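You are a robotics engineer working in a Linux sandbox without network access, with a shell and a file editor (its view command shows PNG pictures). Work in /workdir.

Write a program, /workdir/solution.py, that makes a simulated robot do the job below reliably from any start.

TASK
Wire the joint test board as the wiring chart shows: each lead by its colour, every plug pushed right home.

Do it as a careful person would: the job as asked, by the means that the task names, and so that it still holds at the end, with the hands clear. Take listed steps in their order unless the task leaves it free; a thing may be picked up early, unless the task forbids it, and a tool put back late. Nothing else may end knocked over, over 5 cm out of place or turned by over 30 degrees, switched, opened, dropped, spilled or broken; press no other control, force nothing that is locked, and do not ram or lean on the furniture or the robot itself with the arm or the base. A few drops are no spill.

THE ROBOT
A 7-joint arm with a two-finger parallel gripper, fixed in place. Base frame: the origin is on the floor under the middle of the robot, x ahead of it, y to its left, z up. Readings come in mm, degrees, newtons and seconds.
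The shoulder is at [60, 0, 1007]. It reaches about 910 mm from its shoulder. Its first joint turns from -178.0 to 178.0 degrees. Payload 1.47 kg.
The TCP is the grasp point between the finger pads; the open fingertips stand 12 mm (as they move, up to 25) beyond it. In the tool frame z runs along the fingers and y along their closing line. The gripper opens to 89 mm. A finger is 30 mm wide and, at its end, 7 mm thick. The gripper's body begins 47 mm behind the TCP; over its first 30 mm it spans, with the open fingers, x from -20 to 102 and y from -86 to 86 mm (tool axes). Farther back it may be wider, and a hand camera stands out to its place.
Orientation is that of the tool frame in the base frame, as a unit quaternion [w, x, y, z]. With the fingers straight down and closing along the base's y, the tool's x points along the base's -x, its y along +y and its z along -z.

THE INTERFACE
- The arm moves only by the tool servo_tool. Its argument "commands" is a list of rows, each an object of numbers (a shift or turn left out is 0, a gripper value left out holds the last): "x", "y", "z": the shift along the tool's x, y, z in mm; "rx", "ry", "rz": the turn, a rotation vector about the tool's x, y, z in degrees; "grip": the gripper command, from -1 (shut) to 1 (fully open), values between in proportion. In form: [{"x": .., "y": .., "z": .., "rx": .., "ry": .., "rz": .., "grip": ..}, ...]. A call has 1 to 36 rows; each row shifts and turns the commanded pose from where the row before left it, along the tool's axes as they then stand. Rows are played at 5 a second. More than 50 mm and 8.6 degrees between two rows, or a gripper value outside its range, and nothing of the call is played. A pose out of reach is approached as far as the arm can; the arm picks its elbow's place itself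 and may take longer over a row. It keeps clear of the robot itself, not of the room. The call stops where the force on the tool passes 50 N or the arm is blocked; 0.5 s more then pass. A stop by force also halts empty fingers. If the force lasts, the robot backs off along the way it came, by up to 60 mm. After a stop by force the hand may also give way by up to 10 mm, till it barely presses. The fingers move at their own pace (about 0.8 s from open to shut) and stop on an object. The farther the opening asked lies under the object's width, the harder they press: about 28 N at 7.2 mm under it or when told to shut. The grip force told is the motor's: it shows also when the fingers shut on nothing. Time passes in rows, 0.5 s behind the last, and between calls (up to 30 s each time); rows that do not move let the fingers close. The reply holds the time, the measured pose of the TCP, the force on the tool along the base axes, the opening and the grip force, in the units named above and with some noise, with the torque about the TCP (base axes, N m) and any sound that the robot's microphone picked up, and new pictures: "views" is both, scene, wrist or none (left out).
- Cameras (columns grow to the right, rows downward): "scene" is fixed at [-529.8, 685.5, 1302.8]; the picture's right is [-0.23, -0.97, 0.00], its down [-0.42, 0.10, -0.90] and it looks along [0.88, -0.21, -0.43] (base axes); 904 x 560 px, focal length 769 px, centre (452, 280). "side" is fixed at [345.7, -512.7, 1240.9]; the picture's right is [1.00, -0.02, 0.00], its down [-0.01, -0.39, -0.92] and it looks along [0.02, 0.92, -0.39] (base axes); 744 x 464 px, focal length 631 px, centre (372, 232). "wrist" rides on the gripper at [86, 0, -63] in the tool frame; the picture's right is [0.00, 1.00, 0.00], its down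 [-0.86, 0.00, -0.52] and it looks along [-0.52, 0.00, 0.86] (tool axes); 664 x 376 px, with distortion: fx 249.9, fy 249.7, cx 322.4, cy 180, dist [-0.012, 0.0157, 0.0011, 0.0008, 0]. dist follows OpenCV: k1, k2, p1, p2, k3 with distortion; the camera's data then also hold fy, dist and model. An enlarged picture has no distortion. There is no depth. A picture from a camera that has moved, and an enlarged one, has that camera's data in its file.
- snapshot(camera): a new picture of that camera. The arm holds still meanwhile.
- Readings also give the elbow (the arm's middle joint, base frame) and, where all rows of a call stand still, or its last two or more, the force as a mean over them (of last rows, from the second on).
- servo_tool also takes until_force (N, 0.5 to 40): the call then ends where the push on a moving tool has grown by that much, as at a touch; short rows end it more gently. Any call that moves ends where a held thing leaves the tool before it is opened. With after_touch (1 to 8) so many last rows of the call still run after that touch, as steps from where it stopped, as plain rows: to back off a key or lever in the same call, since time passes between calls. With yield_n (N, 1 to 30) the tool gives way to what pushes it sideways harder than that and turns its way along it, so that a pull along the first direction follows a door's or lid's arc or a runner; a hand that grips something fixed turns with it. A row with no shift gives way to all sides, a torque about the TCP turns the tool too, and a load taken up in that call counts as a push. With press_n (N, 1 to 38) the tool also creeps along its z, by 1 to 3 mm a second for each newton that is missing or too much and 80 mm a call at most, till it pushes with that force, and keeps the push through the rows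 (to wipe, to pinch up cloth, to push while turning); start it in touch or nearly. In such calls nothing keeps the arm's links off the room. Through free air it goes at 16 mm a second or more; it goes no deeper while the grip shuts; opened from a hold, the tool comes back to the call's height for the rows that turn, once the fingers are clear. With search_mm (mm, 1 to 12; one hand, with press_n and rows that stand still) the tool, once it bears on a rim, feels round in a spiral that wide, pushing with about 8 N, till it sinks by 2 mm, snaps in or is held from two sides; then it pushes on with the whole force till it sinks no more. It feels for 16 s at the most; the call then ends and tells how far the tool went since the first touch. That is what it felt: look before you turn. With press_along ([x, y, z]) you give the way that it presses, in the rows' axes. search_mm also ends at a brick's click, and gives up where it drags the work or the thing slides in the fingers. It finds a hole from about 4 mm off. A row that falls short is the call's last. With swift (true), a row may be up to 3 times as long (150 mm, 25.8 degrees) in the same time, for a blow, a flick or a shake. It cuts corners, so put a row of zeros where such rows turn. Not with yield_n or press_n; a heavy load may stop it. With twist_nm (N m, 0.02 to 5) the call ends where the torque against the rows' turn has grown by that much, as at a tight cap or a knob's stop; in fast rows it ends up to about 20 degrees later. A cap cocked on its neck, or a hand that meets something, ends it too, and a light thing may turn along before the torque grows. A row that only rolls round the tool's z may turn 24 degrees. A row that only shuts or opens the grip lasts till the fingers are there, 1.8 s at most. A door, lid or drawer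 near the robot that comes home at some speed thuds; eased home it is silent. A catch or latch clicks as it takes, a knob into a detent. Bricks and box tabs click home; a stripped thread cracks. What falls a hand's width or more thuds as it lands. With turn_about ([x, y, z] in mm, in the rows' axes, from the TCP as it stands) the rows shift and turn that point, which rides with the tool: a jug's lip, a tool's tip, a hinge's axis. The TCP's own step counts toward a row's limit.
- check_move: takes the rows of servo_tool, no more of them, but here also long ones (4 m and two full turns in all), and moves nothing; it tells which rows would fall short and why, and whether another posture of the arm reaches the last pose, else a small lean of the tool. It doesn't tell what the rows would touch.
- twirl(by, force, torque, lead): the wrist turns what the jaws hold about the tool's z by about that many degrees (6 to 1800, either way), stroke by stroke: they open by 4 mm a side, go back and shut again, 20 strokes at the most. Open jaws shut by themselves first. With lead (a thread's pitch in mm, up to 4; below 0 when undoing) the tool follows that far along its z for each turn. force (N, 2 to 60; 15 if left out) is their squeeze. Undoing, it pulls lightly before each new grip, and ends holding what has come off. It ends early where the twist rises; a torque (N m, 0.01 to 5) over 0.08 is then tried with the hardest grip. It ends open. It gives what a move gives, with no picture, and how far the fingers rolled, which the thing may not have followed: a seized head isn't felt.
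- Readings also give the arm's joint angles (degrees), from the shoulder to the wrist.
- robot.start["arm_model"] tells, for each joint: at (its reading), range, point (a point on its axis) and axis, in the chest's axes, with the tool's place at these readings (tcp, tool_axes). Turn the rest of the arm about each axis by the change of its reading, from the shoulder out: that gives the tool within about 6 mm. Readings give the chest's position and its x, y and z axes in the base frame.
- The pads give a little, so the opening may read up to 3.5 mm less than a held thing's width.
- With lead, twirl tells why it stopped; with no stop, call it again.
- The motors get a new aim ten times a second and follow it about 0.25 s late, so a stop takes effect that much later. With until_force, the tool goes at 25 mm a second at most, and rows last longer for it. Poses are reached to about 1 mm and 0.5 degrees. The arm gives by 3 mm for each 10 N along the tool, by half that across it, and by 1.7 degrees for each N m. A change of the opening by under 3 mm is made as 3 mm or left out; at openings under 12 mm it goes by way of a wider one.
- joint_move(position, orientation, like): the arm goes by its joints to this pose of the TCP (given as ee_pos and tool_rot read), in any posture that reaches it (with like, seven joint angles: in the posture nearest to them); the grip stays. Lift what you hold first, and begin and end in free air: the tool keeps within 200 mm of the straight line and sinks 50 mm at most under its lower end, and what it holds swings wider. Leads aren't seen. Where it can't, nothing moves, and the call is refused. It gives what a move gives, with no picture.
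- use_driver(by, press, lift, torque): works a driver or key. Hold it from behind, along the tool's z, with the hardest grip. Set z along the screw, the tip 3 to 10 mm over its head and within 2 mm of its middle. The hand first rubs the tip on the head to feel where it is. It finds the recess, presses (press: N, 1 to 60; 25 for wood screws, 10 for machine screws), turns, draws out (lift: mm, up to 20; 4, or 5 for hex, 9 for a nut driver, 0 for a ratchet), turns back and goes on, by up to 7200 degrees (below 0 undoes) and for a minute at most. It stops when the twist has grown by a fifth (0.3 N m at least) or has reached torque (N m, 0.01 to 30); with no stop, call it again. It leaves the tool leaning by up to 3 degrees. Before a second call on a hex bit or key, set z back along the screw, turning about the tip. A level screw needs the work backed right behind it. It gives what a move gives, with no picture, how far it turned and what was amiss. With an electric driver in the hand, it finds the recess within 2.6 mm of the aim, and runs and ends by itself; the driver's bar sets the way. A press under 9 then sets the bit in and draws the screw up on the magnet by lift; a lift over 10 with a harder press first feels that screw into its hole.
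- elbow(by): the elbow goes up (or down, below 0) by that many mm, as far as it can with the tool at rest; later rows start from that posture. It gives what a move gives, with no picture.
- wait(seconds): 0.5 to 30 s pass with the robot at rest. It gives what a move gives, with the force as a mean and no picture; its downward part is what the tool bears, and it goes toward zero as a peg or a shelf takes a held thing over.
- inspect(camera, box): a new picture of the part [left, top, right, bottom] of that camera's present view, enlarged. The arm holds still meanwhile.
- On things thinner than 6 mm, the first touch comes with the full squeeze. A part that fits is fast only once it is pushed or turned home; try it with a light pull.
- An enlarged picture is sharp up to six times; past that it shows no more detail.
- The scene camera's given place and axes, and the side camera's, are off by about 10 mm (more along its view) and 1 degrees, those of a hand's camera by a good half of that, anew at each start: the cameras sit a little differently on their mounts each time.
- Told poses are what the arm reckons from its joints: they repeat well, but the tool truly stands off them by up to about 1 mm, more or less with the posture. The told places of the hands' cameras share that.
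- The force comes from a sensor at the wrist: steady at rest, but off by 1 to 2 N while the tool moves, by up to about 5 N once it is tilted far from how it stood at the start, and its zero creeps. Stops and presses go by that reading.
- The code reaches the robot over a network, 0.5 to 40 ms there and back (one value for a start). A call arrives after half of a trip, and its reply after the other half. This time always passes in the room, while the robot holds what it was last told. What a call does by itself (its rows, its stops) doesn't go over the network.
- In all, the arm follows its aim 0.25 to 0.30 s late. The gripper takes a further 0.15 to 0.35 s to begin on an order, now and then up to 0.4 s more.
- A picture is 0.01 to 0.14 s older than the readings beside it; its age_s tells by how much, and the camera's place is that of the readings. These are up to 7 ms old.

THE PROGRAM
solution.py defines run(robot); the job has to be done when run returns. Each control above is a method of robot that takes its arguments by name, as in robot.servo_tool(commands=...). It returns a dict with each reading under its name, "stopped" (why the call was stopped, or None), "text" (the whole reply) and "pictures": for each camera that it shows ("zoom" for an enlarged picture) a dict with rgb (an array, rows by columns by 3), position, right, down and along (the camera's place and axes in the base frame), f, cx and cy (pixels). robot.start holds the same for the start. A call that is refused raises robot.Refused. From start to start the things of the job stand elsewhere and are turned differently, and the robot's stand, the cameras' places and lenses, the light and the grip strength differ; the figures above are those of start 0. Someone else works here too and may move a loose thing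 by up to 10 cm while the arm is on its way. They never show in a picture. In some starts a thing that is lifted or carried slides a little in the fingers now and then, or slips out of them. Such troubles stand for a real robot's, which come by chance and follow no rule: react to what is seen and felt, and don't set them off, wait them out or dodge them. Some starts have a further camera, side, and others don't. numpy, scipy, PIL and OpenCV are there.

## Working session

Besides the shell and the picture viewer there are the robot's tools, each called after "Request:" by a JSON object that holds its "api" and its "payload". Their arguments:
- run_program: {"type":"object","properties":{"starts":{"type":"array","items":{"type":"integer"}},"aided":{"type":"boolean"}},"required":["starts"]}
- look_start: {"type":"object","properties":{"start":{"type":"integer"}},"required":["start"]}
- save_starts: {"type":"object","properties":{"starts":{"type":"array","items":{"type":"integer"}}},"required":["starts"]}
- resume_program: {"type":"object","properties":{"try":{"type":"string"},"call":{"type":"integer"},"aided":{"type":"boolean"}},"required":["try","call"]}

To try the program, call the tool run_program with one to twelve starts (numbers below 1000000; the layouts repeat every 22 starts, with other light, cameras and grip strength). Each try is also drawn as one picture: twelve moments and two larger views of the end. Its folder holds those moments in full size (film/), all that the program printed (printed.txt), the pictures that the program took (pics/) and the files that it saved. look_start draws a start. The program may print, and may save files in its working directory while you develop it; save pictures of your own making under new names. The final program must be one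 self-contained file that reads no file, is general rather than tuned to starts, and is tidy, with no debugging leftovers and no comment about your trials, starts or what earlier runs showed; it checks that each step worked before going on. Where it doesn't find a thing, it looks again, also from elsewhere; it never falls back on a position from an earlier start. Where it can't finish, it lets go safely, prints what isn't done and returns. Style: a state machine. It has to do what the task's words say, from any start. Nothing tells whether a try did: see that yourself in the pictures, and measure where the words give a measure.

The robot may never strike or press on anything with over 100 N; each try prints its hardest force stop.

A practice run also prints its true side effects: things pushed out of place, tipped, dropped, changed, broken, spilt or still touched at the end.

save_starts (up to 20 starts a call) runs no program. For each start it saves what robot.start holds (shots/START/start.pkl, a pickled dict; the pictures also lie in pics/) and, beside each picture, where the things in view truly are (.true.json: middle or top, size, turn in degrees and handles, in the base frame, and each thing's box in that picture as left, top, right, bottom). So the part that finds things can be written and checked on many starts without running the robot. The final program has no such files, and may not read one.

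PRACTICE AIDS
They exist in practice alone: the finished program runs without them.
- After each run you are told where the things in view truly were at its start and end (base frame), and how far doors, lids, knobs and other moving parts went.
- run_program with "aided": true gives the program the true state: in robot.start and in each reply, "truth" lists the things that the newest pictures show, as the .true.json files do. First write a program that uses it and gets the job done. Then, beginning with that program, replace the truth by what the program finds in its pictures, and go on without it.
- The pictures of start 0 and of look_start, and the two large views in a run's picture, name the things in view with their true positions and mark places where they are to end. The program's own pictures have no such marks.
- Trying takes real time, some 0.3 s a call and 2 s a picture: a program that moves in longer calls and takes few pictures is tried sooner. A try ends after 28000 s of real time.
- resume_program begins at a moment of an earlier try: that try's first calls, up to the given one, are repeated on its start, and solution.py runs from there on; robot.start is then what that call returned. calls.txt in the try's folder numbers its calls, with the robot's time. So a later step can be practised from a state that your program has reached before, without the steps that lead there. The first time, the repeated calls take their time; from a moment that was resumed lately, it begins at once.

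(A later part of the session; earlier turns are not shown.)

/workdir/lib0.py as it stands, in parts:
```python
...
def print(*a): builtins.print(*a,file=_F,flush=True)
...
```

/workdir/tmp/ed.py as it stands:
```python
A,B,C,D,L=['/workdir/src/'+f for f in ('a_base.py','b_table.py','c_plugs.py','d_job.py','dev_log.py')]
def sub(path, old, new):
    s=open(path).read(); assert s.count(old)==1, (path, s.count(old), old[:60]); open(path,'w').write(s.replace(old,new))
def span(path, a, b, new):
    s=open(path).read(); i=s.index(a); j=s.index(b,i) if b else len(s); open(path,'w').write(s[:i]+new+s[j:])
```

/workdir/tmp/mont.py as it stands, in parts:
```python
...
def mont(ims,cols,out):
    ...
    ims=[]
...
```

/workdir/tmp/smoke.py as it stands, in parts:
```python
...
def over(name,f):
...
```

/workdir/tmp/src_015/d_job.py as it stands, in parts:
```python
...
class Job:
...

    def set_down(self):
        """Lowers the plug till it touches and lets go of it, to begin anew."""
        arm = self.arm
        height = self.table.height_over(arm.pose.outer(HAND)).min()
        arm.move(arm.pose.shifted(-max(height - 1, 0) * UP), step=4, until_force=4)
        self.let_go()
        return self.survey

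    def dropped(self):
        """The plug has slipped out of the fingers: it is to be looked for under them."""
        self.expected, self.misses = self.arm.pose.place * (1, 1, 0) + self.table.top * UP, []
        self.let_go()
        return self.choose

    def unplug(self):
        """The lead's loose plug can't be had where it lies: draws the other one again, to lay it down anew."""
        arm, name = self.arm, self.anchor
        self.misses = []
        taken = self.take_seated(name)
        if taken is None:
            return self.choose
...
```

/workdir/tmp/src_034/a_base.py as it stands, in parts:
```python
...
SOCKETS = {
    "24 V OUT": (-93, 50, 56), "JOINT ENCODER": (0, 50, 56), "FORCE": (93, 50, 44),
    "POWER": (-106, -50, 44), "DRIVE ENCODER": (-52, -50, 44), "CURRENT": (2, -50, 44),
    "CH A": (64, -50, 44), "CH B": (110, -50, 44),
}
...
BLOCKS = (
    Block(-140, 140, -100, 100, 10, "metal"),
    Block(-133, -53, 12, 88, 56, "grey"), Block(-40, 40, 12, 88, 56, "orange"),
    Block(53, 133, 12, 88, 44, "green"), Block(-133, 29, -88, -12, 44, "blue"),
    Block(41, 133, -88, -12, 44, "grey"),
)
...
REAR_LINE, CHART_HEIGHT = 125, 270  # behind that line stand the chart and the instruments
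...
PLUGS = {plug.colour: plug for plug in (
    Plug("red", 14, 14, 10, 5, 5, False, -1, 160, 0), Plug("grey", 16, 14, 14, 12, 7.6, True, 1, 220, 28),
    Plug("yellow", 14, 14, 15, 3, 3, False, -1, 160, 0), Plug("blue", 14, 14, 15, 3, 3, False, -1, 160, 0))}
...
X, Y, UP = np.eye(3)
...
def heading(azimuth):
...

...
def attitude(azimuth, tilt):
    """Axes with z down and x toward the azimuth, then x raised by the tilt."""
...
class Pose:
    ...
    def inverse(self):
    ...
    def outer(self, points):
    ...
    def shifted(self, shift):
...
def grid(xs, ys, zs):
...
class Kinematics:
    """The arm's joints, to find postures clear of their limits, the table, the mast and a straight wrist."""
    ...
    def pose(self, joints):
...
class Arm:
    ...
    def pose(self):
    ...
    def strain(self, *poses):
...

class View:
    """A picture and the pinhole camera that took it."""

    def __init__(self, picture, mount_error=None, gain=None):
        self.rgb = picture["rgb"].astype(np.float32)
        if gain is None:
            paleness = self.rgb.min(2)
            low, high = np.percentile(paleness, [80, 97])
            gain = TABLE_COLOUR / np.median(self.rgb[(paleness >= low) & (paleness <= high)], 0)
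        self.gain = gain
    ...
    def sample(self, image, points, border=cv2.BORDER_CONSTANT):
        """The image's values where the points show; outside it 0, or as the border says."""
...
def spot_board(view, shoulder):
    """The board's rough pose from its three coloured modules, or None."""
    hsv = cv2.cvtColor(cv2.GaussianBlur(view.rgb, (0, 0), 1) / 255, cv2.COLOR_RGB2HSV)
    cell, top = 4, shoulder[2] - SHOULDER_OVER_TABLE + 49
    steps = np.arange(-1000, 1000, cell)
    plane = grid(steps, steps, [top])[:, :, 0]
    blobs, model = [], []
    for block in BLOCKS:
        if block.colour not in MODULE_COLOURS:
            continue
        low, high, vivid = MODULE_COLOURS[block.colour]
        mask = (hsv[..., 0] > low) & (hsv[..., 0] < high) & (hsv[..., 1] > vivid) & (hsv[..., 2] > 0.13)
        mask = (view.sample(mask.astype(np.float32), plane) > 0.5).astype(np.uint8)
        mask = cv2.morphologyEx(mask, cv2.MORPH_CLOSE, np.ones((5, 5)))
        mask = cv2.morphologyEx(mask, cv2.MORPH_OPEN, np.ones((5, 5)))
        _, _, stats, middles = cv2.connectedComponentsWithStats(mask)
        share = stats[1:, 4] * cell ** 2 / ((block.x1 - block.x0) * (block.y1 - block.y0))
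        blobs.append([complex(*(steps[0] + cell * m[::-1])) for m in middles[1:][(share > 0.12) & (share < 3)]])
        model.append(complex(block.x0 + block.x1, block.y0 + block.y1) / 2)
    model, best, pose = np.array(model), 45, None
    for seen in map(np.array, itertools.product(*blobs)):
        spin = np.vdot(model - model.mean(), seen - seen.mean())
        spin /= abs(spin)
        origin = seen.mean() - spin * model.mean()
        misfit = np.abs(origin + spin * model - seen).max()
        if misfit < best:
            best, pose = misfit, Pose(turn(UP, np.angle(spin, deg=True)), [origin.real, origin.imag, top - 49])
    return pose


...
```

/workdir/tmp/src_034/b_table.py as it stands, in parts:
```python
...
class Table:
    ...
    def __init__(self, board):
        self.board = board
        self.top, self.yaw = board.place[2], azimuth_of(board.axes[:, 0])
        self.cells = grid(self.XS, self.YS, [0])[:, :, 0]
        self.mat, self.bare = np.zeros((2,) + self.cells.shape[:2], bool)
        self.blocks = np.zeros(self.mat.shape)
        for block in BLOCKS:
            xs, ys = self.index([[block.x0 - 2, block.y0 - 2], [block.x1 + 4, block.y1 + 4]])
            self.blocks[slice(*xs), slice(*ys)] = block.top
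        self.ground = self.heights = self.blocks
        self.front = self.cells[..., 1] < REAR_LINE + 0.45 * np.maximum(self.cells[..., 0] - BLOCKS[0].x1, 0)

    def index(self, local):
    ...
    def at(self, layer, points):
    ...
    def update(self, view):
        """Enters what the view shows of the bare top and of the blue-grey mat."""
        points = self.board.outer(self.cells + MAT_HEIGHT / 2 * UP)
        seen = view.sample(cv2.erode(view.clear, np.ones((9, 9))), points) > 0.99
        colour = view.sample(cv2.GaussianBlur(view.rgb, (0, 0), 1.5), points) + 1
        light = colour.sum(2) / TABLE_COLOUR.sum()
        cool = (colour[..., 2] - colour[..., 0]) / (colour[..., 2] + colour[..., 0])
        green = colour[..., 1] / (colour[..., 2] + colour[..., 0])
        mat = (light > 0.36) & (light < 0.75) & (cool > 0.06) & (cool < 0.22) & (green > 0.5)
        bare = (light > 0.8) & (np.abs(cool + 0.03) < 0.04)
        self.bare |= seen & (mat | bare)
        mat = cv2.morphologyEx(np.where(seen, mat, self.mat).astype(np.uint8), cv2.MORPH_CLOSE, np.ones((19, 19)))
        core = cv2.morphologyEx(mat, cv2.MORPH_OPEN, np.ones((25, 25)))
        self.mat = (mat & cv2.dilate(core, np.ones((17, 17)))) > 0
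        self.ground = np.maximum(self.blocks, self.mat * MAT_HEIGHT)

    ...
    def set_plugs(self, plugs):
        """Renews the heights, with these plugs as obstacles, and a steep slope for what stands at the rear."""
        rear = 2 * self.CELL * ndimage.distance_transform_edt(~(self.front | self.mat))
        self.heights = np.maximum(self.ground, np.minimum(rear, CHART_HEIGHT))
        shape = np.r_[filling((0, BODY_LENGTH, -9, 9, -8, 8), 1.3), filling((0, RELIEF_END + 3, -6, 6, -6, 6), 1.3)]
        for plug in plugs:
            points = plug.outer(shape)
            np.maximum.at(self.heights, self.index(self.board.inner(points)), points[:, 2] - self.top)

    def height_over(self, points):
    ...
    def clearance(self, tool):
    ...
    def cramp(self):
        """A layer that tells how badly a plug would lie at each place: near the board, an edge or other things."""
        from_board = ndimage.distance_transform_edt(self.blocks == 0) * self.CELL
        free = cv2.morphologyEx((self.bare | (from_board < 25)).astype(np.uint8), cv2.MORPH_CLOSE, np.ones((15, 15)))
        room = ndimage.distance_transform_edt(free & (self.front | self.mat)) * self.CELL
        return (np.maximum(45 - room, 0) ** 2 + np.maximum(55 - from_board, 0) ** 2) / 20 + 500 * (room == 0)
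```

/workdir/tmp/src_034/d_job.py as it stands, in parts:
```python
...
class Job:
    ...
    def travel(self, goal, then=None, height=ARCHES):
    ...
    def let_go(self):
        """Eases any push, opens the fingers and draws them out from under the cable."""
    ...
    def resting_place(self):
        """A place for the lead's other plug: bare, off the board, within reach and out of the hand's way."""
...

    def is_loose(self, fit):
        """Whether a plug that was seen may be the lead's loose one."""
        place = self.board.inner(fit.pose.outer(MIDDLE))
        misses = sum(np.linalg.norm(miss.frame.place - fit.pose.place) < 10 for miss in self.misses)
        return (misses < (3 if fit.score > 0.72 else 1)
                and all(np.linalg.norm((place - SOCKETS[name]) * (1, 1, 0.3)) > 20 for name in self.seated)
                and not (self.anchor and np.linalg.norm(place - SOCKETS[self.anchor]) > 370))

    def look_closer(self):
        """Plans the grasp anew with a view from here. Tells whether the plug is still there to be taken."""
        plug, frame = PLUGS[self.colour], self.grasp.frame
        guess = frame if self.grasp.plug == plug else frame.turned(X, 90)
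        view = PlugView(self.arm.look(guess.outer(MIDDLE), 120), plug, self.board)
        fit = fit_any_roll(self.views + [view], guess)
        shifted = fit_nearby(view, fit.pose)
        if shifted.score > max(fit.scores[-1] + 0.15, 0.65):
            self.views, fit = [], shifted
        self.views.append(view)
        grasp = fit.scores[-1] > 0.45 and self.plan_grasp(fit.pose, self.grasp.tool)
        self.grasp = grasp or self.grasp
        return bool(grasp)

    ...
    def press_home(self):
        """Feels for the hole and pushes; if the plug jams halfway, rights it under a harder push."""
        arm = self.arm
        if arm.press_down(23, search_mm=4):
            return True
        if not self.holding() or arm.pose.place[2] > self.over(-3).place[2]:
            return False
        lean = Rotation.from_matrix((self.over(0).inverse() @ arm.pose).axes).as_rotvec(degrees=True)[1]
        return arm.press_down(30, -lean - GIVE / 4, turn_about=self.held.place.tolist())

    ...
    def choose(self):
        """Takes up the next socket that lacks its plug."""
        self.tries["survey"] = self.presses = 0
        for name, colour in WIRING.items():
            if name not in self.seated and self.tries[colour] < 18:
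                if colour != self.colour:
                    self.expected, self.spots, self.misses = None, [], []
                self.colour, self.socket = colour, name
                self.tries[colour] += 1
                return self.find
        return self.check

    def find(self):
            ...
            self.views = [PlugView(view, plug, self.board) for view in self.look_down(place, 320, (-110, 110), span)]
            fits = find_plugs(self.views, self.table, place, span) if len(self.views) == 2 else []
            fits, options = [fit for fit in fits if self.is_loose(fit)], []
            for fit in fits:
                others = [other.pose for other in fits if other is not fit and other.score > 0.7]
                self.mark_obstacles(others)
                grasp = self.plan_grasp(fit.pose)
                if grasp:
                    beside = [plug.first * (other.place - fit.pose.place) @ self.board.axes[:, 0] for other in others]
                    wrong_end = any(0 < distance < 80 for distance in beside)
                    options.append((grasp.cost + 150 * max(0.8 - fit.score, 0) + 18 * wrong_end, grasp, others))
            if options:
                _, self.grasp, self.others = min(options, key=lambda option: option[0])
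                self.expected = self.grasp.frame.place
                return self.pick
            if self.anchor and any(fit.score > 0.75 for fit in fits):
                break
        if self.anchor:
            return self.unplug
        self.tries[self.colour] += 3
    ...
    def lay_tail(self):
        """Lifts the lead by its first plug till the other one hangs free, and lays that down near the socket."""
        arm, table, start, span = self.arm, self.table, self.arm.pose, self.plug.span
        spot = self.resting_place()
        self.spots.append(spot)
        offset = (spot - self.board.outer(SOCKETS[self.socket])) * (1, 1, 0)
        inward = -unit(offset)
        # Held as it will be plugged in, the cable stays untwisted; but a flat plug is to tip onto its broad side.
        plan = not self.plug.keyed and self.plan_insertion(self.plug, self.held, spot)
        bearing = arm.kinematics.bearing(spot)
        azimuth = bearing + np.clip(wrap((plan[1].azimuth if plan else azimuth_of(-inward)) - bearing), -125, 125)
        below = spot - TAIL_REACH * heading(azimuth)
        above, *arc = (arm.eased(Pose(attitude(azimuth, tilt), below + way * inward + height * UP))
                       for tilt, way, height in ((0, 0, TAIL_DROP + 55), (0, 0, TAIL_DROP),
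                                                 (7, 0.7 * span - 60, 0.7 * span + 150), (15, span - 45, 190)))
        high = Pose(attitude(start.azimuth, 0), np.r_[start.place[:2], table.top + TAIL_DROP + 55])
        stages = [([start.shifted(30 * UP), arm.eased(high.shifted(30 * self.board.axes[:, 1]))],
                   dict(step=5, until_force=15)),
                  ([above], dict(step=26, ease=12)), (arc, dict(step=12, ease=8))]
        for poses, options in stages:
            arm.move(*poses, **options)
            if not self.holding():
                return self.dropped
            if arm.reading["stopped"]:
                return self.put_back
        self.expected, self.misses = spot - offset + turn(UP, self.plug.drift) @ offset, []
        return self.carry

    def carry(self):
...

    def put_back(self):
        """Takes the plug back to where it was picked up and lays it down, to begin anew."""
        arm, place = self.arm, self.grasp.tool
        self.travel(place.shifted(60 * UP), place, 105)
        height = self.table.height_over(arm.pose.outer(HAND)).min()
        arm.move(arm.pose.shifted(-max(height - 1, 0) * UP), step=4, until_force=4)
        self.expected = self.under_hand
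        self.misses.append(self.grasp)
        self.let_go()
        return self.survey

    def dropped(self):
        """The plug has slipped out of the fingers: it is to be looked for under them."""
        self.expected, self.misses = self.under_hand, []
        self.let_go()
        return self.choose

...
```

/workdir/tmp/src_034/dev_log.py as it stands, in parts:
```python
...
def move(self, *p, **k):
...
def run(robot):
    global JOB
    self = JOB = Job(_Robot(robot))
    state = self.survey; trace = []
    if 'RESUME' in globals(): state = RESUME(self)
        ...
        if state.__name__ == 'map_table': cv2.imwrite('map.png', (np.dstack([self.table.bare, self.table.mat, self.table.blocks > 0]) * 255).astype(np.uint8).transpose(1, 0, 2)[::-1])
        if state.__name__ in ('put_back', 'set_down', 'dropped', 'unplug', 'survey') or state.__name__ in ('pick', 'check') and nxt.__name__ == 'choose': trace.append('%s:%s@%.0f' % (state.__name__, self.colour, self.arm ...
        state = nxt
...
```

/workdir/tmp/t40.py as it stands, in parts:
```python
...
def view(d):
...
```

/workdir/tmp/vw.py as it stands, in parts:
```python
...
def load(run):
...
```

View /workdir/tmp/m1.png

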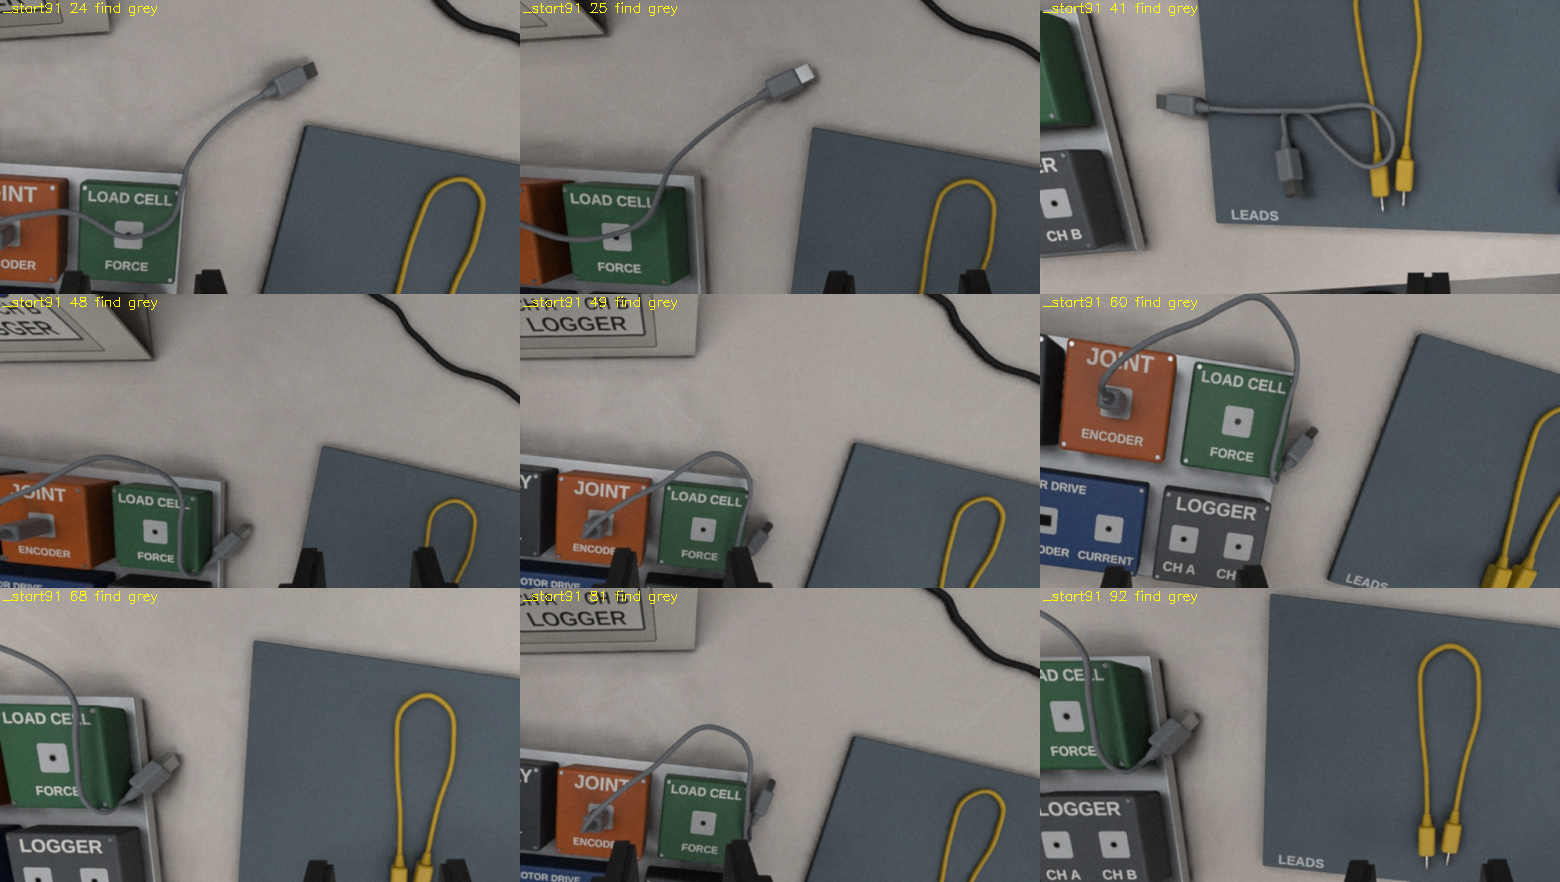

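```bash
cd /workdir/runs && for r in 019* 020* 021* 022* 023* 034*; do echo -n "$r: "; grep -h "^## \(dropped\|put_back\|unplug\)" $r/dbg.txt | awk '{printf "%s:%s ", $2,$3}' | cut -c1-120; echo; done | grep -v '^$' | awk 'NF>1'; echo; grep -h "fit_held" 019*/dbg.txt 02[0-3]*/dbg.txt 034*/dbg.txt | awk '{d=$5-$7; if (d>4||d<-4) print}' | cut -c1-90 | head -50
```

```text
019_start25: unplug:blue unplug:blue 
019_start30: unplug:blue 
019_start36: unplug:grey unplug:yellow 
019_start40: dropped:grey unplug:blue 
020_start29: unplug:grey unplug:grey unplug:grey unplug:grey unplug:grey 
020_start38: unplug:blue unplug:blue unplug:blue unplug:blue 
020_start41: unplug:yellow 
020_start42: unplug:grey unplug:grey 
021_start33: unplug:blue 
021_start56: unplug:blue 
021_start60: unplug:grey 
022_start66: unplug:grey unplug:grey unplug:grey unplug:grey unplug:grey unplug:grey unplug:grey unplug:grey 
022_start69: unplug:grey unplug:grey unplug:grey unplug:grey unplug:grey unplug:grey unplug:grey unplug:grey 
022_start80: unplug:grey unplug:grey unplug:grey unplug:grey unplug:grey unplug:grey unplug:grey unplug:grey 
022_start82: unplug:grey unplug:grey unplug:grey unplug:grey unplug:grey unplug:grey unplug:grey unplug:grey 
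023_start104: unplug:grey unplug:grey unplug:grey 
023_start88: unplug:grey 
034_start126: unplug:grey 
034_start91: unplug:grey put_back:grey unplug:grey unplug:grey unplug:grey unplug:grey unplug:grey unplug:grey unplug:grey 

   > fit_held 0.88 theta 22 from 28 tip moved [-0.8 -1.6 -1.4]
   > fit_held 0.98 theta 18 from 28 tip moved [-1.1 -1.5 -3.4]
   > fit_held 0.86 theta 20 from 28 tip moved [-0.4  0.9 -0.8]
   > fit_held 0.96 theta 13 from 20 tip moved [-0.7  0.6 -1.3]
   > fit_held 0.96 theta 23 from 28 tip moved [-0.8  0.6 -1.5]
   > fit_held 0.88 theta 15 from 20 tip moved [-0.2  0.3 -2.4]
   > fit_held 0.95 theta 23 from 28 tip moved [ 0.1 -0.5 -0.9]
   > fit_held 0.85 theta -1 from 5 tip moved [ 0.2  0.4 -2.1]
   > fit_held 0.98 theta 23 from 28 tip moved [-0.4  0.6 -1.2]
   > fit_held 0.92 theta 23 from 28 tip moved [ 0.  -0.5 -0.4]
   > fit_held 0.80 theta 27 from 34 tip moved [-4.7 -0.8 -4.1]
   > fit_held 0.98 theta 23 from 28 tip moved [-0.6  0.4 -1.2]
   > fit_held 0.84 theta 23 from 28 tip moved [-0.5  0.5 -0.4]
   > fit_held 0.74 theta 20 from 28 tip moved [-1.2  0.6 -1.7]
   > fit_held 0.86 theta 22 from 28 tip moved [-1.  -0.9 -1.5]
   > fit_held 0.89 theta 23 from 28 tip moved [-0.6 -1.4 -0.9]
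   > fit_held 0.89 theta 18 from 24 tip moved [-0.6 -1.  -1.7]
   > fit_held 0.83 theta 23 from 28 tip moved [-1.2 -0.5 -0.4]
   > fit_held 0.82 theta 22 from 28 tip moved [-0.5 -0.2 -0.2]
   > fit_held 0.82 theta 33 from 28 tip moved [ 0.1 -0.   4.2]
   > fit_held 0.94 theta 14 from 24 tip moved [-0.7 -0.1 -3.1]
   > fit_held 0.99 theta 20 from 28 tip moved [-0.3 -0.1 -1.7]
   > fit_held 0.83 theta 23 from 28 tip moved [-1.1  0.3 -1.7]
   > fit_held 0.84 theta 21 from 28 tip moved [-1.2  0.6 -1.1]
   > fit_held 0.99 theta 14 from 20 tip moved [ 0.1 -0.5 -2.2]
   > fit_held 0.81 theta 37 from 28 tip moved [ 2.1 -0.   3.1]
   > fit_held 0.86 theta 23 from 28 tip moved [-1.1  0.2 -1. ]
   > fit_held 0.84 theta 23 from 28 tip moved [-1.   0.3 -0.7]
```

```bash
cd /workdir/runs && grep -n "^## unplug" -A42 034_start91/dbg.txt | head -75 | cut -c1-230
```

```text
182:## unplug grey DRIVE ENCODER 274.3
183-   > plan_grasp cost 0 w16 [-1, 49, 67] az119 lean90 roll29 theta 28 depth 6.0
184-    #142 grip 279.1 [321, 75, 232] az94 t20 J [41, 17, -3, 100, 7, 44, -15] F1 w 32.0  []
185-    #143 leg 281.0 [214, 46, 240] az78 t23 J [60, 13, -4, 104, -34, 50, 38] F1 w 32.0  []
186-    #144 leg 282.6 [106, 17, 239] az73 t46 J [73, 8, -1, 117, -68, 46, 81] F2 w 32.0  []
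187-    #145 leg 284.2 [-1, -12, 229] az91 t63 J [74, 5, 0, 125, -112, 27, 129] F2 w 32.0  []
188-    #147 move 290.7 [0, -12, 108] az90 t62 J [73, 20, 4, 125, -127, 35, 147] F2 w 32.0  []
189-    #148 move 293.2 [-1, 32, 84] az90 t62 J [71, 29, 4, 116, -129, 34, 148] F1 w 32.0  []
190-    #149 grip 294.6 [-2, 31, 84] az90 t62 J [71, 29, 4, 116, -130, 34, 148] F1 w 16.0  []
191-    #150 move 300.2 [-1, 31, 115] az90 t62 J [71, 25, 4, 116, -126, 32, 144] F2 w 16.0 ['heard: pop'] []
192-    #151 leg 302.0 [-1, 32, 136] az75 t53 J [75, 26, 5, 109, -85, 45, 108] F2 w 16.0  []
193-    #152 leg 303.5 [-1, 32, 148] az76 t31 J [76, 28, 2, 97, -46, 50, 71] F1 w 16.0  []
194-    #153 leg 305.1 [-1, 31, 165] az90 t10 J [70, 28, 1, 91, -6, 52, 28] F1 w 16.0  []
195-## lay_tail grey JOINT ENCODER 306.2
196-   > resting_place [211, -11, 0]
197-    #155 move 314.6 [-1, 55, 340] az91 t19 J [66, 20, 3, 78, -2, 62, 24] F1 w 16.0  []
198-    #156 move 316.8 [-1, 61, 380] az91 t22 J [66, 20, 3, 73, -2, 64, 24] F1 w 16.0  []
199-    #157 move 322.7 [154, 7, 379] az-16 t-0 J [64, 23, -12, 61, 5, 97, 113] F1 w 16.0  []
200-    #158 move 330.5 [34, 41, 262] az-16 t3 J [78, 27, -12, 76, -3, 71, 129] F0 w 16.0  []
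201-    #159 move 333.3 [-15, 55, 190] az-16 t7 J [80, 40, -12, 66, -4, 72, 134] F1 w 16.0  []
202-## carry grey JOINT ENCODER 333.3
203-    #160 leg 334.9 [-10, 48, 177] az11 t30 J [87, 34, -8, 86, -43, 60, 143] F2 w 16.0  []
204-    #161 leg 336.4 [-5, 42, 163] az52 t52 J [84, 26, -3, 106, -82, 48, 145] F2 w 16.0  []
205-    #162 leg 337.9 [0, 34, 148] az90 t60 J [70, 21, 3, 115, -119, 27, 135] F1 w 16.0  []
206-    look 26 None
207-   > sight_socket shift [-0.8 -0.  -0. ] swing 0
208-## insert grey JOINT ENCODER 338.9
209-    #165 move 341.2 [25, 35, 119] az90 t60 J [67, 23, 3, 117, -128, 28, 143] F1 w 16.0  []
210-    look 27 76
211-   > fit_held 0.81 theta 37 from 28 tip moved [ 2.1 -0.   3.1]
212-    #167 move 346.6 [0, 38, 104] az91 t51 J [67, 27, 2, 111, -111, 19, 127] F1 w 16.0  []
213-    #168 press 354.6 [0, 40, 96] az90 t55 J [66, 28, 5, 112, -121, 23, 137] F1 w 16.0 ['the tool went since the first touch: [1.3, 0.3, -3.1]', 'stopped in row 4: it sank and bears again, or is held from two sides; the command
214-    #169 press 357.6 [0, 49, 82] az90 t52 J [65, 31, 5, 108, -117, 21, 133] F27 w 16.0  []
215-    #170 move 360.5 [0, 43, 95] az90 t50 J [64, 29, 5, 110, -111, 18, 126] F1 w 16.0  []
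216-## carry grey JOINT ENCODER 360.5
217-    #171 leg 361.5 [0, 43, 133] az91 t51 J [64, 24, 5, 111, -106, 17, 121] F1 w 16.0  []
218-    #172 leg 362.6 [1, 38, 151] az91 t51 J [46, 23, 26, 113, -102, 25, 112] F1 w 16.0  []
219-    look 28 None
220-   > sight_socket shift [-1.3 -0.2 -0. ] swing 0
221-## insert grey JOINT ENCODER 363.7
222-    #175 move 365.9 [26, 36, 121] az91 t51 J [44, 25, 25, 115, -113, 24, 120] F1 w 16.0  []
223-    look 29 76
224-   > fit_held 0.73 theta 36 from 37 tip moved [-2.4  0.  -2.7]
--
349:## unplug grey DRIVE ENCODER 598.9
350-   > plan_grasp cost 0 w16 [-1, 49, 67] az119 lean90 roll29 theta 28 depth 6.0
351-    #283 grip 602.4 [68, 69, 230] az97 t20 J [63, 20, 0, 95, -5, 45, 14] F1 w 32.0  []
352-    #284 leg 604.1 [45, 42, 240] az80 t32 J [74, 18, 0, 99, -41, 51, 56] F2 w 32.0  []
353-    #285 leg 605.5 [22, 14, 236] az76 t52 J [79, 12, 0, 114, -73, 45, 91] F2 w 32.0  []
354-    #286 leg 607.0 [0, -13, 230] az91 t63 J [76, 5, -2, 125, -112, 26, 128] F2 w 32.0  []
355-    #288 move 613.5 [-1, -11, 108] az90 t62 J [76, 20, 2, 124, -127, 36, 148] F2 w 32.0  []
356-    #289 move 616.0 [-1, 32, 84] az90 t62 J [73, 29, 2, 115, -131, 33, 149] F2 w 32.0  []
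357-    #290 grip 617.4 [-1, 32, 84] az90 t62 J [73, 29, 2, 115, -131, 33, 149] F1 w 16.0  []
358-    #291 move 623.0 [-1, 31, 115] az90 t62 J [72, 25, 2, 116, -127, 31, 144] F2 w 16.0 ['heard: pop'] []
359-    #292 leg 624.6 [-1, 31, 135] az76 t53 J [77, 26, 3, 110, -85, 43, 109] F2 w 16.0  []
360-    #293 leg 626.2 [-1, 32, 148] az76 t31 J [77, 28, 1, 97, -45, 50, 71] F2 w 16.0  []
361-    #294 leg 627.8 [-1, 32, 165] az90 t10 J [70, 28, 1, 90, -5, 52, 27] F1 w 16.0  []
362-## lay_tail grey JOINT ENCODER 628.8
363-   > resting_place [218, 81, 0]
364-    #296 move 637.2 [-1, 56, 341] az91 t19 J [67, 20, 2, 77, -2, 62, 24] F2 w 16.0  []
365-    #297 move 639.4 [-1, 61, 380] az92 t22 J [66, 20, 3, 73, -2, 63, 23] F2 w 16.0  []
366-    #298 move 644.7 [158, 73, 380] az8 t-0 J [61, 25, -10, 61, 5, 82, 88] F1 w 16.0  []
367-    #299 move 652.5 [34, 55, 261] az8 t7 J [78, 27, -12, 78, -5, 66, 106] F1 w 16.0  []
368-    #300 move 655.2 [-15, 47, 190] az8 t11 J [83, 34, -12, 79, -9, 62, 115] F1 w 16.0  []
369-## carry grey JOINT ENCODER 655.2
370-    #301 leg 657.2 [-7, 41, 169] az45 t46 J [85, 27, -5, 102, -66, 48, 134] F2 w 16.0  []
371-    #302 leg 659.0 [1, 35, 148] az90 t60 J [70, 21, 3, 115, -119, 27, 135] F2 w 16.0  []
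372-    look 50 None
373-   > sight_socket shift [-1.5 -0.2 -0. ] swing 0
374-## insert grey JOINT ENCODER 660.0
375-    #305 move 662.4 [24, 34, 119] az90 t60 J [67, 23, 3, 117, -128, 28, 143] F2 w 16.0  []
376-    look 51 76
377-   > fit_held 0.85 theta 26 from 28 tip moved [0.4 0.3 1.4]
378-    #307 move 667.5 [-2, 31, 101] az90 t62 J [70, 27, 5, 116, -128, 34, 145] F2 w 16.0  []
379-    #308 press 671.2 [-2, 31, 83] az90 t65 J [69, 29, 6, 117, -133, 39, 150] F2 w 16.0 ['the tool went since the first touch: [-0.9, -1.0, -9.6]', 'heard: snap', 'stopped in row 4: it sank and bears again, or is held from two 
```

```bash
cd /workdir/runs && python3 - <<'E'
import glob,re
for r in sorted(glob.glob('019*')+glob.glob('02[0-3]*')+glob.glob('034*')):
    L=open(r+'/dbg.txt').read().split('\n'); st=''
    z=lambda l:int(re.search(r'\[(-?\d+), (-?\d+), (-?\d+)\]',l).group(3)); t=lambda l:int(re.search(r' t(-?\d+) ',l).group(1))
    for i,l in enumerate(L):
        if l.startswith('##'): st=l
        if ' press ' in l and 'snap' not in l and ' press ' not in L[i-1]:
            m=re.search(r'touch: (\[.*?\])',l)
            nx=L[i+1]
            print(r,st[3:28].ljust(26),'in %d'%(z(L[i-1])-z(l)-3),'t',t(L[i-1]),t(l),m and m.group(1), '| then', ('in %d t%d %s'%(z(L[i-1])-z(nx)-3,t(nx),'SNAP' if 'snap' in nx else 'no')) if ' press ' in nx else '-')
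E
cat /workdir/tmp/t43.out; ls -la /workdir/tmp/held.pkl
```

```text
019_start34 insert red POWER 96.2      in 8 t 60 61 [-0.7, -1.5, -4.1] | then in 14 t60 SNAP
019_start40 insert red POWER 91.6      in 6 t 65 66 [-1.8, 0.2, -4.0] | then in 14 t65 SNAP
019_start40 insert blue CH B 655.6     in 10 t 89 88 [4.0, -5.2, -10.5] | then in 16 t89 SNAP
019_start40 check blue CH B 679.4      in -2 t 62 63 None | then in -2 t62 no
020_start32 insert red POWER 95.4      in 8 t 60 63 [-0.4, -3.0, -4.3] | then in 12 t61 SNAP
020_start38 insert grey DRIVE ENCODER  in 12 t 55 56 [-1.1, -2.8, -8.8] | then in 17 t56 SNAP
020_start41 insert red POWER 94.0      in 8 t 60 61 [-0.5, -0.4, -4.1] | then in 14 t61 SNAP
020_start42 insert red POWER 97.4      in 8 t 60 61 [-1.0, 1.1, -3.2] | then in 13 t61 SNAP
020_start47 insert red POWER 95.7      in 7 t 60 60 [-0.4, -0.7, -4.0] | then in 13 t61 SNAP
021_start56 insert red 24 V OUT 150.7  in 8 t 61 62 [-1.2, 0.5, -3.3] | then in 13 t61 SNAP
021_start56 check blue FORCE 732.7     in -2 t 62 63 None | then in -2 t62 no
021_start60 check blue FORCE 681.3     in -2 t 62 63 None | then in -2 t62 no
022_start69 insert grey JOINT ENCODER  in 12 t 55 57 [1.4, 1.4, -7.1] | then in 13 t55 no
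023_start72 insert red 24 V OUT 147.1  in 8 t 61 63 [-0.2, -1.2, -3.5] | then in 13 t61 SNAP
023_start75 insert red 24 V OUT 148.8  in 8 t 60 61 [-0.5, -0.7, -3.8] | then in 16 t61 SNAP
023_start75 check blue FORCE 566.8     in -2 t 62 63 None | then in -2 t62 no
023_start78 insert red POWER 101.8     in 14 t 61 69 [-4.3, -0.3, -8.4] | then in 12 t61 SNAP
023_start78 insert red 24 V OUT 164.5  in 8 t 62 63 [0.3, -1.0, -3.5] | then in 13 t62 SNAP
034_start110 insert red POWER 97.4      in 8 t 62 64 [0.5, -2.7, -4.2] | then in 14 t62 SNAP
034_start67 insert grey JOINT ENCODER  in 12 t 59 62 [-1.0, -0.8, -5.6] | then in 17 t61 SNAP
034_start70 insert red POWER 106.5     in 8 t 60 61 [0.3, -2.8, -3.7] | then in 12 t61 SNAP
034_start70 insert grey DRIVE ENCODER  in 11 t 64 70 [-2.4, -4.1, -7.8] | then in 15 t66 SNAP
034_start73 insert red 24 V OUT 152.6  in 6 t 60 63 [-0.4, -2.2, -3.9] | then in 12 t60 SNAP
034_start74 insert red POWER 98.2      in 7 t 64 65 [-0.9, 0.7, -3.4] | then in 12 t65 SNAP
034_start91 insert grey JOINT ENCODER  in 5 t 51 55 [1.3, 0.3, -3.1] | then in 19 t52 no
034_start91 insert grey JOINT ENCODER  in 13 t 51 52 [-9.5, 0.6, -0.7] | then in 17 t52 no
034_start91 insert grey JOINT ENCODER  in 17 t 53 54 [-2.8, -9.6, -0.2] | then in 17 t53 no
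034_start91 insert grey JOINT ENCODER  in 16 t 52 53 [8.2, -1.2, 0.0] | then in 16 t53 no
272ls: cannot access '/workdir/tmp/held.pkl': No such file or directory
```

```bash
cd /workdir && ls shots | tr '\n' ' '; ls shots/0 shots/0/pics; python3 - <<'E'
import json,glob
for f in glob.glob('/workdir/shots/3/pics/*scene*.true.json'):
    d=json.load(open(f)); 
    for t in (d if isinstance(d,list) else d.get('things',d)): print(str(t)[:230])
E
cat tmp/lay2.py | head -40; cat tmp/t43.out; ls tmp/held.pkl
```

```text
0 1 10 11 12 13 14 15 16 17 18 19 2 20 21 3 4 5 6 7 8 9 shots/0:
pics
start.pkl

shots/0/pics:
000_scene.json
000_scene.png
000_scene.true.json
000_side.json
000_side.png
000_side.true.json
000_wrist.json
000_wrist.png
000_wrist.true.json
{'name': 'red lead', 'centre': [619.0, 275.0, 761.0], 'corners': [[653.0, 324.0, 760.0], [546.0, 246.0, 765.0], [576.0, 209.0, 765.0], [672.0, 294.0, 760.0]], 'top_z': 765.0, 'box': [554, 238, 635, 280]}
{'name': 'red plug', 'centre': [530.0, 233.0, 765.0], 'size': [14.0, 14.0, 46.0], 'yaw': -51.0, 'tilt': 90, 'foot_top_z': [758.0, 772.0], 'box': [616, 278, 642, 294]}
{'name': 'red plug', 'centre': [560.0, 196.0, 765.0], 'size': [14.0, 14.0, 46.0], 'yaw': -51.0, 'tilt': 90, 'foot_top_z': [758.0, 772.0], 'box': [634, 265, 660, 281]}
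{'name': 'grey lead', 'centre': [501.0, 421.0, 761.0], 'corners': [[535.0, 473.0, 760.0], [428.0, 392.0, 765.0], [458.0, 355.0, 765.0], [557.0, 444.0, 760.0]], 'top_z': 765.0, 'box': [473, 285, 560, 336]}
{'name': 'grey plug', 'centre': [410.0, 378.0, 765.0], 'size': [16.0, 14.0, 50.0], 'yaw': -51.0, 'tilt': 90, 'foot_top_z': [758.0, 772.0], 'box': [537, 333, 568, 355]}
{'name': 'grey plug', 'centre': [440.0, 340.0, 765.0], 'size': [16.0, 14.0, 50.0], 'yaw': -51.0, 'tilt': 90, 'foot_top_z': [758.0, 772.0], 'box': [559, 318, 589, 339]}
{'name': 'yellow lead', 'centre': [560.0, 347.0, 761.0], 'corners': [[589.0, 397.0, 760.0], [487.0, 319.0, 765.0], [517.0, 282.0, 765.0], [613.0, 366.0, 760.0]], 'top_z': 765.0, 'box': [517, 261, 598, 307]}
{'name': 'yellow plug', 'centre': [469.0, 304.0, 765.0], 'size': [14.0, 14.0, 51.0], 'yaw': -51.0, 'tilt': 90, 'foot_top_z': [758.0, 772.0], 'box': [578, 304, 607, 322]}
{'name': 'yellow plug', 'centre': [499.0, 267.0, 765.0], 'size': [14.0, 14.0, 51.0], 'yaw': -51.0, 'tilt': 90, 'foot_top_z': [758.0, 772.0], 'box': [598, 290, 627, 307]}
{'name': 'blue lead', 'centre': [679.0, 202.0, 761.0], 'corners': [[713.0, 254.0, 760.0], [605.0, 173.0, 765.0], [636.0, 136.0, 765.0], [735.0, 225.0, 760.0]], 'top_z': 765.0, 'box': [587, 216, 668, 256]}
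{'name': 'blue plug', 'centre': [587.0, 159.0, 765.0], 'size': [14.0, 14.0, 51.0], 'yaw': -51.0, 'tilt': 90, 'foot_top_z': [758.0, 772.0], 'box': [651, 253, 679, 268]}
{'name': 'blue plug', 'centre': [617.0, 121.0, 765.0], 'size': [14.0, 14.0, 51.0], 'yaw': -51.0, 'tilt': 90, 'foot_top_z': [758.0, 772.0], 'box': [667, 242, 695, 256]}
{'name': 'kitting board', 'centre': [566.0, 292.0, 754.0], 'size': [380.0, 230.0, 8.0], 'yaw': -51.0, 'tilt': 0, 'foot_top_z': [750.0, 758.0], 'box': [450, 207, 714, 376]}
from dv import *
ims=[]
for i in range(22):
    s=pickle.load(open(f'/workdir/shots/{i}/start.pkl','rb')); k=Kinematics(s); v=View(s['pictures']['scene'])
    b=spot_board(v,k.shoulder)
    P=b.outer(grid(np.arange(-330,450,3.),np.arange(260,-300,-3.),[0])[:,:,0])
    im=np.clip(v.sample(v.rgb,P)*1.2,0,255).astype(np.uint8).transpose(1,0,2)[...,::-1].copy()
    f=lambda p:(int((p[0]+330)/3),int((260-p[1])/3))
    cv2.rectangle(im,f((-140,100)),f((140,-100)),(0,255,0),1)
    o=b.inner(k.shoulder); cv2.circle(im,f(o),int(700/3),(0,0,255),1); cv2.circle(im,f(o),int(400/3),(0,0,255),1)
    cv2.putText(im,str(i),(3,14),0,0.5,(0,255,255),2)
    ims.append(im)
mont(ims,5,'/workdir/tmp/m1.png')
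272ls: cannot access 'tmp/held.pkl': No such file or directory
```

```bash
cd /workdir/tmp && cat > t44.py <<'E'
from t40 import *
from mont import mont
ims=[]
for i in range(22):
    s=pickle.load(open(f'/workdir/shots/{i}/start.pkl','rb')); k=Kinematics(s); v=View(s['pictures']['scene'])
    b=spot_board(v,k.shoulder); S=2.2
    P=b.outer(grid(np.arange(-60,540,S),np.arange(420,20,-S),[0])[:,:,0])
    im=np.clip(v.sample(v.rgb,P)*1.2,0,255).astype(np.uint8).transpose(1,0,2).copy()
    f=lambda p:(int((p[0]+60)/S),int((420-p[1])/S))
    cv2.rectangle(im,f((-140,100)),f((140,-100)),(0,255,0),1)
    cv2.polylines(im,[np.array([f(p) for p in((-60,125),(140,125),(540,305))])],False,(255,0,0),1)
    cv2.polylines(im,[np.array([f(p) for p in((140,125),(180,215),(540,215))])],False,(0,255,255),1)
    cv2.circle(im,f((217,180)),3,(255,255,0),-1)
    cv2.putText(im,str(i),(3,14),0,0.5,(0,255,255),2)
    ims.append(im)
mont(ims,6,'/workdir/tmp/m1.png')
E
python3 t44.py; cat t43.out; ls held.pkl
```

```text
272ls: cannot access 'held.pkl': No such file or directory
```

View /workdir/tmp/m1.png

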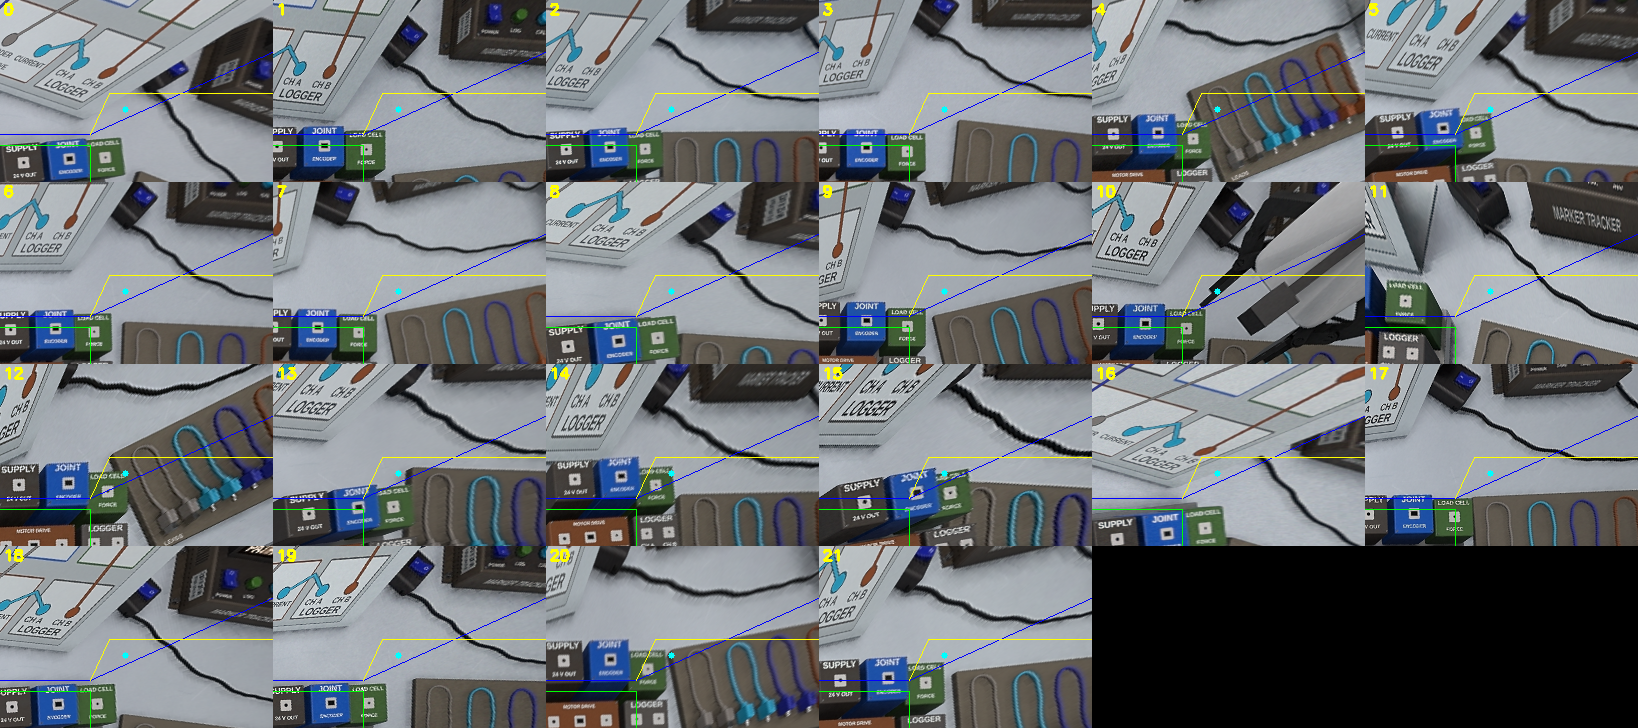

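```bash
cd /workdir/tmp && python3 - <<'E'
from ed import *
# morphology helpers
sub(A,'''class View:
    """A picture and the pinhole''','''def closed(mask, size):
    return cv2.morphologyEx(mask.astype(np.uint8), cv2.MORPH_CLOSE, np.ones((size, size))) > 0


def opened(mask, size):
    return cv2.morphologyEx(mask.astype(np.uint8), cv2.MORPH_OPEN, np.ones((size, size))) > 0


class View:
    """A picture and the pinhole''')
sub(A,'''        mask = (view.sample(mask.astype(np.float32), plane) > 0.5).astype(np.uint8)
        mask = cv2.morphologyEx(mask, cv2.MORPH_CLOSE, np.ones((5, 5)))
        mask = cv2.morphologyEx(mask, cv2.MORPH_OPEN, np.ones((5, 5)))
        _, _, stats, middles = cv2.connectedComponentsWithStats(mask)
''','''        mask = opened(closed(view.sample(mask.astype(np.float32), plane) > 0.5, 5), 5)
        _, _, stats, middles = cv2.connectedComponentsWithStats(mask.astype(np.uint8))
''')
sub(B,'''        self.front = self.cells[..., 1] < REAR_LINE + 0.45 * np.maximum(self.cells[..., 0] - BLOCKS[0].x1, 0)
''','''        right, behind = self.cells[..., 0] - BLOCKS[0].x1, self.cells[..., 1] - REAR_LINE
        self.front = behind < 0.45 * np.maximum(right, 0)
        self.beside_chart = right > 10 + 0.45 * behind  # the chart itself is as pale as the bare top
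''')
sub(B,'''        mat = cv2.morphologyEx(np.where(seen, mat, self.mat).astype(np.uint8), cv2.MORPH_CLOSE, np.ones((19, 19)))
        core = cv2.morphologyEx(mat, cv2.MORPH_OPEN, np.ones((25, 25)))
        self.mat = (mat & cv2.dilate(core, np.ones((17, 17)))) > 0
''','''        mat = closed(np.where(seen, mat, self.mat), 19)
        self.mat = mat & ndimage.maximum_filter(opened(mat, 25), 17)
''')
sub(B,'''        rear = 2 * self.CELL * ndimage.distance_transform_edt(~(self.front | self.mat))
''','''        free = self.front | self.mat | self.beside_chart & closed(self.bare, 15)
        rear = 2 * self.CELL * ndimage.distance_transform_edt(~free)
''')
sub(B,'''        free = cv2.morphologyEx((self.bare | (from_board < 25)).astype(np.uint8), cv2.MORPH_CLOSE, np.ones((15, 15)))
        room = ndimage.distance_transform_edt(free & (self.front | self.mat)) * self.CELL
''','''        free = closed(self.bare | (from_board < 25), 15) & (self.front | self.mat)
        room = ndimage.distance_transform_edt(free) * self.CELL
''')
sub(D,"self.over(-3).place[2]","self.over(-self.plug.pin / 2).place[2]")
sub(D,'''"""Feels for the hole and pushes; if the plug jams halfway, rights it under a harder push."""''','''"""Feels for the hole and pushes; if the plug jams well inside, rights it under a harder push."""''')

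# wrong end
sub(D,'''    def look_closer(self):''','''    def is_wrong_end(self, plug, other):
        """Whether the lead is better taken by the other of two loose plugs."""
        if self.expected is None:
            return 0 < PLUGS[self.colour].first * (other.place - plug.place) @ self.board.axes[:, 0] < 80
        return np.linalg.norm(other.place - self.expected) < np.linalg.norm(plug.place - self.expected)

    def look_closer(self):''')
sub(D,'''                    beside = [plug.first * (other.place - fit.pose.place) @ self.board.axes[:, 0] for other in others]
                    wrong_end = any(0 < distance < 80 for distance in beside)
                    options.append((grasp.cost + 150 * max(0.8 - fit.score, 0) + 18 * wrong_end, grasp, others))
''','''                    wrong_end = any(self.is_wrong_end(fit.pose, other) for other in others)
                    options.append((grasp.cost + 150 * max(0.8 - fit.score, 0) + 25 * wrong_end, grasp, others))
''')

# setting down
sub(D,'''    def is_loose(self, fit):''','''    def set_down(self):
        """Lays the plug on a free place, well away from the lead's other end and with the cable toward it."""
        arm, table, cramp = self.arm, self.table, self.table.cramp()
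        if self.anchor:
            other, span = self.board.outer(SOCKETS[self.anchor]), self.plug.span
        else:
            other, span = self.under_hand if self.expected is None else self.expected, self.plug.span + 60
        options = []
        for azimuth, farther in itertools.product(range(0, 360, 12), (0, 30)):
            spot = np.r_[other[:2], table.top] - (span + farther) * heading(azimuth)
            tool = Pose(attitude(azimuth, 0), spot) @ self.held.inverse()
            tool = tool.shifted((2 - min(table.clearance(tool), table.height_over(spot) - self.plug.height / 2)) * UP)
            options.append((table.at(cramp, spot) + tool.place[2] + min(arm.strain(tool), 500), tool))
        tool = min(options, key=lambda option: option[0])[1]
        self.travel(tool.shifted(70 * UP), tool, 105)
        arm.move(arm.pose.shifted(-max(table.clearance(arm.pose) - 1, 0) * UP), step=4, until_force=4)
        self.expected, self.misses = self.under_hand, []
        self.let_go()

    def is_loose(self, fit):''')
span(D,'''    def put_back(self):''','''    def dropped(self):''','''    def put_back(self):
        """The plug can't be brought home as it is held: lays it down, to measure the board again and begin anew."""
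        self.set_down()
        return self.survey

    def swap_ends(self):
        """Lays the plug down, to take the lead by its other end: from there it curls the other way."""
        tail, self.spots = self.expected, []
        self.set_down()
        self.expected = tail
        return self.choose

''')
sub(D,'''        spot = self.resting_place()
        self.spots.append(spot)
''','''        then = self.carry
        if len(self.spots) >= 3:
            then, self.spots = self.swap_ends, []
        spot = self.resting_place()
        self.spots.append(spot)
''')
sub(D,'''@ offset, []
        return self.carry
''','''@ offset, []
        return then
''')
sub(D,"self.tries[colour] < 18","self.tries[colour] < 27")
sub(L,"'put_back', 'set_down',","'put_back', 'swap_ends',")
E
cat t43.out; ls held.pkl; ps aux | grep t43 | head -3; cat smoke.py | head -60
```

```text
272
import sys,os,random; sys.argv=sys.argv[:1]+['q']+sys.argv[1:1]; N=int(os.environ.get('N',0)); random.seed(int(os.environ.get('SEED',0)))
from fake import *
os.chdir('/tmp'); open('dbg.txt','w'); open('views.pkl','w')
G={}; src=open('/workdir/solution.py').read(); exec(src,G)
R=Fake(N); pic=R.start['pictures']['wrist']; T=truths(N); R.state=''
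mount=R.p.inverse()@View(pic).pose
def inspect(camera,box):
    assert box[2]>box[0] and box[3]>box[1] and min(box)>=0,box
    c=R.p@mount; return {'pictures':{'zoom':dict(pic,position=c.place,right=c.axes[:,0],down=c.axes[:,1],along=c.axes[:,2])}}
R.inspect=inspect; r0=R.reply
def reply(text=''):
    if 'snap' in text and random.random()<0.3: text=''
    if R.inhand and random.random()<0.01: R.inhand=0; R.w=0 if R.w<20 else R.w
    return dict(r0(text),wrist_force=[0,0,0])
R.reply=reply
b=spot_board(View(R.start['pictures']['scene']),R.k.shoulder).shifted(heading(45)*25); GP=G['Pose']; b=GP(b.axes,b.place)
def over(name,f):
    g=G[name]
    def h(*a,**k): return f(g(*a,**k),*a)
    G[name]=h
over('spot_board',lambda r,*a:b)
over('find_plates',lambda r,v,bd,names,reach:{n:v.project(b.outer(SOCKETS[n])) for n in names} if random.random()<0.9 else {})
def fp(r,views,table,place,span):
    job=G['JOB']; table.bare[:]=b.outer(table.cells)@heading(45)>b.place@heading(45)-195
    if random.random()<0.35: return []
    if job.anchor:
        sp=job.spots[-1] if job.spots else b.outer([0,-150,0])
        p=GP(attitude(azimuth_of(b.outer(SOCKETS[job.anchor])-sp),20),sp+UP*16); return [G['Fit'](.9,p,[.9,.9])]
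    return [G['Fit'](.9,GP(*(lambda p:(p.axes,p.place))(tpose(t,10))),[.9,.9]) for t in T if t['name']==job.colour+' plug'][:2]
over('find_plugs',fp)
def far(r,v,g): R.inhand=G['JOB'].grasp.plug.width if G['JOB'].grasp else 0; return G['Fit'](.9,g,[.9])
over('fit_any_roll',far); over('fit_held',lambda r,v,g:G['Fit'](.9,g,[.9])); over('looks_home',lambda r,*a:random.random()<0.8)
G['run'](R)ls: cannot access 'held.pkl': No such file or directory
```

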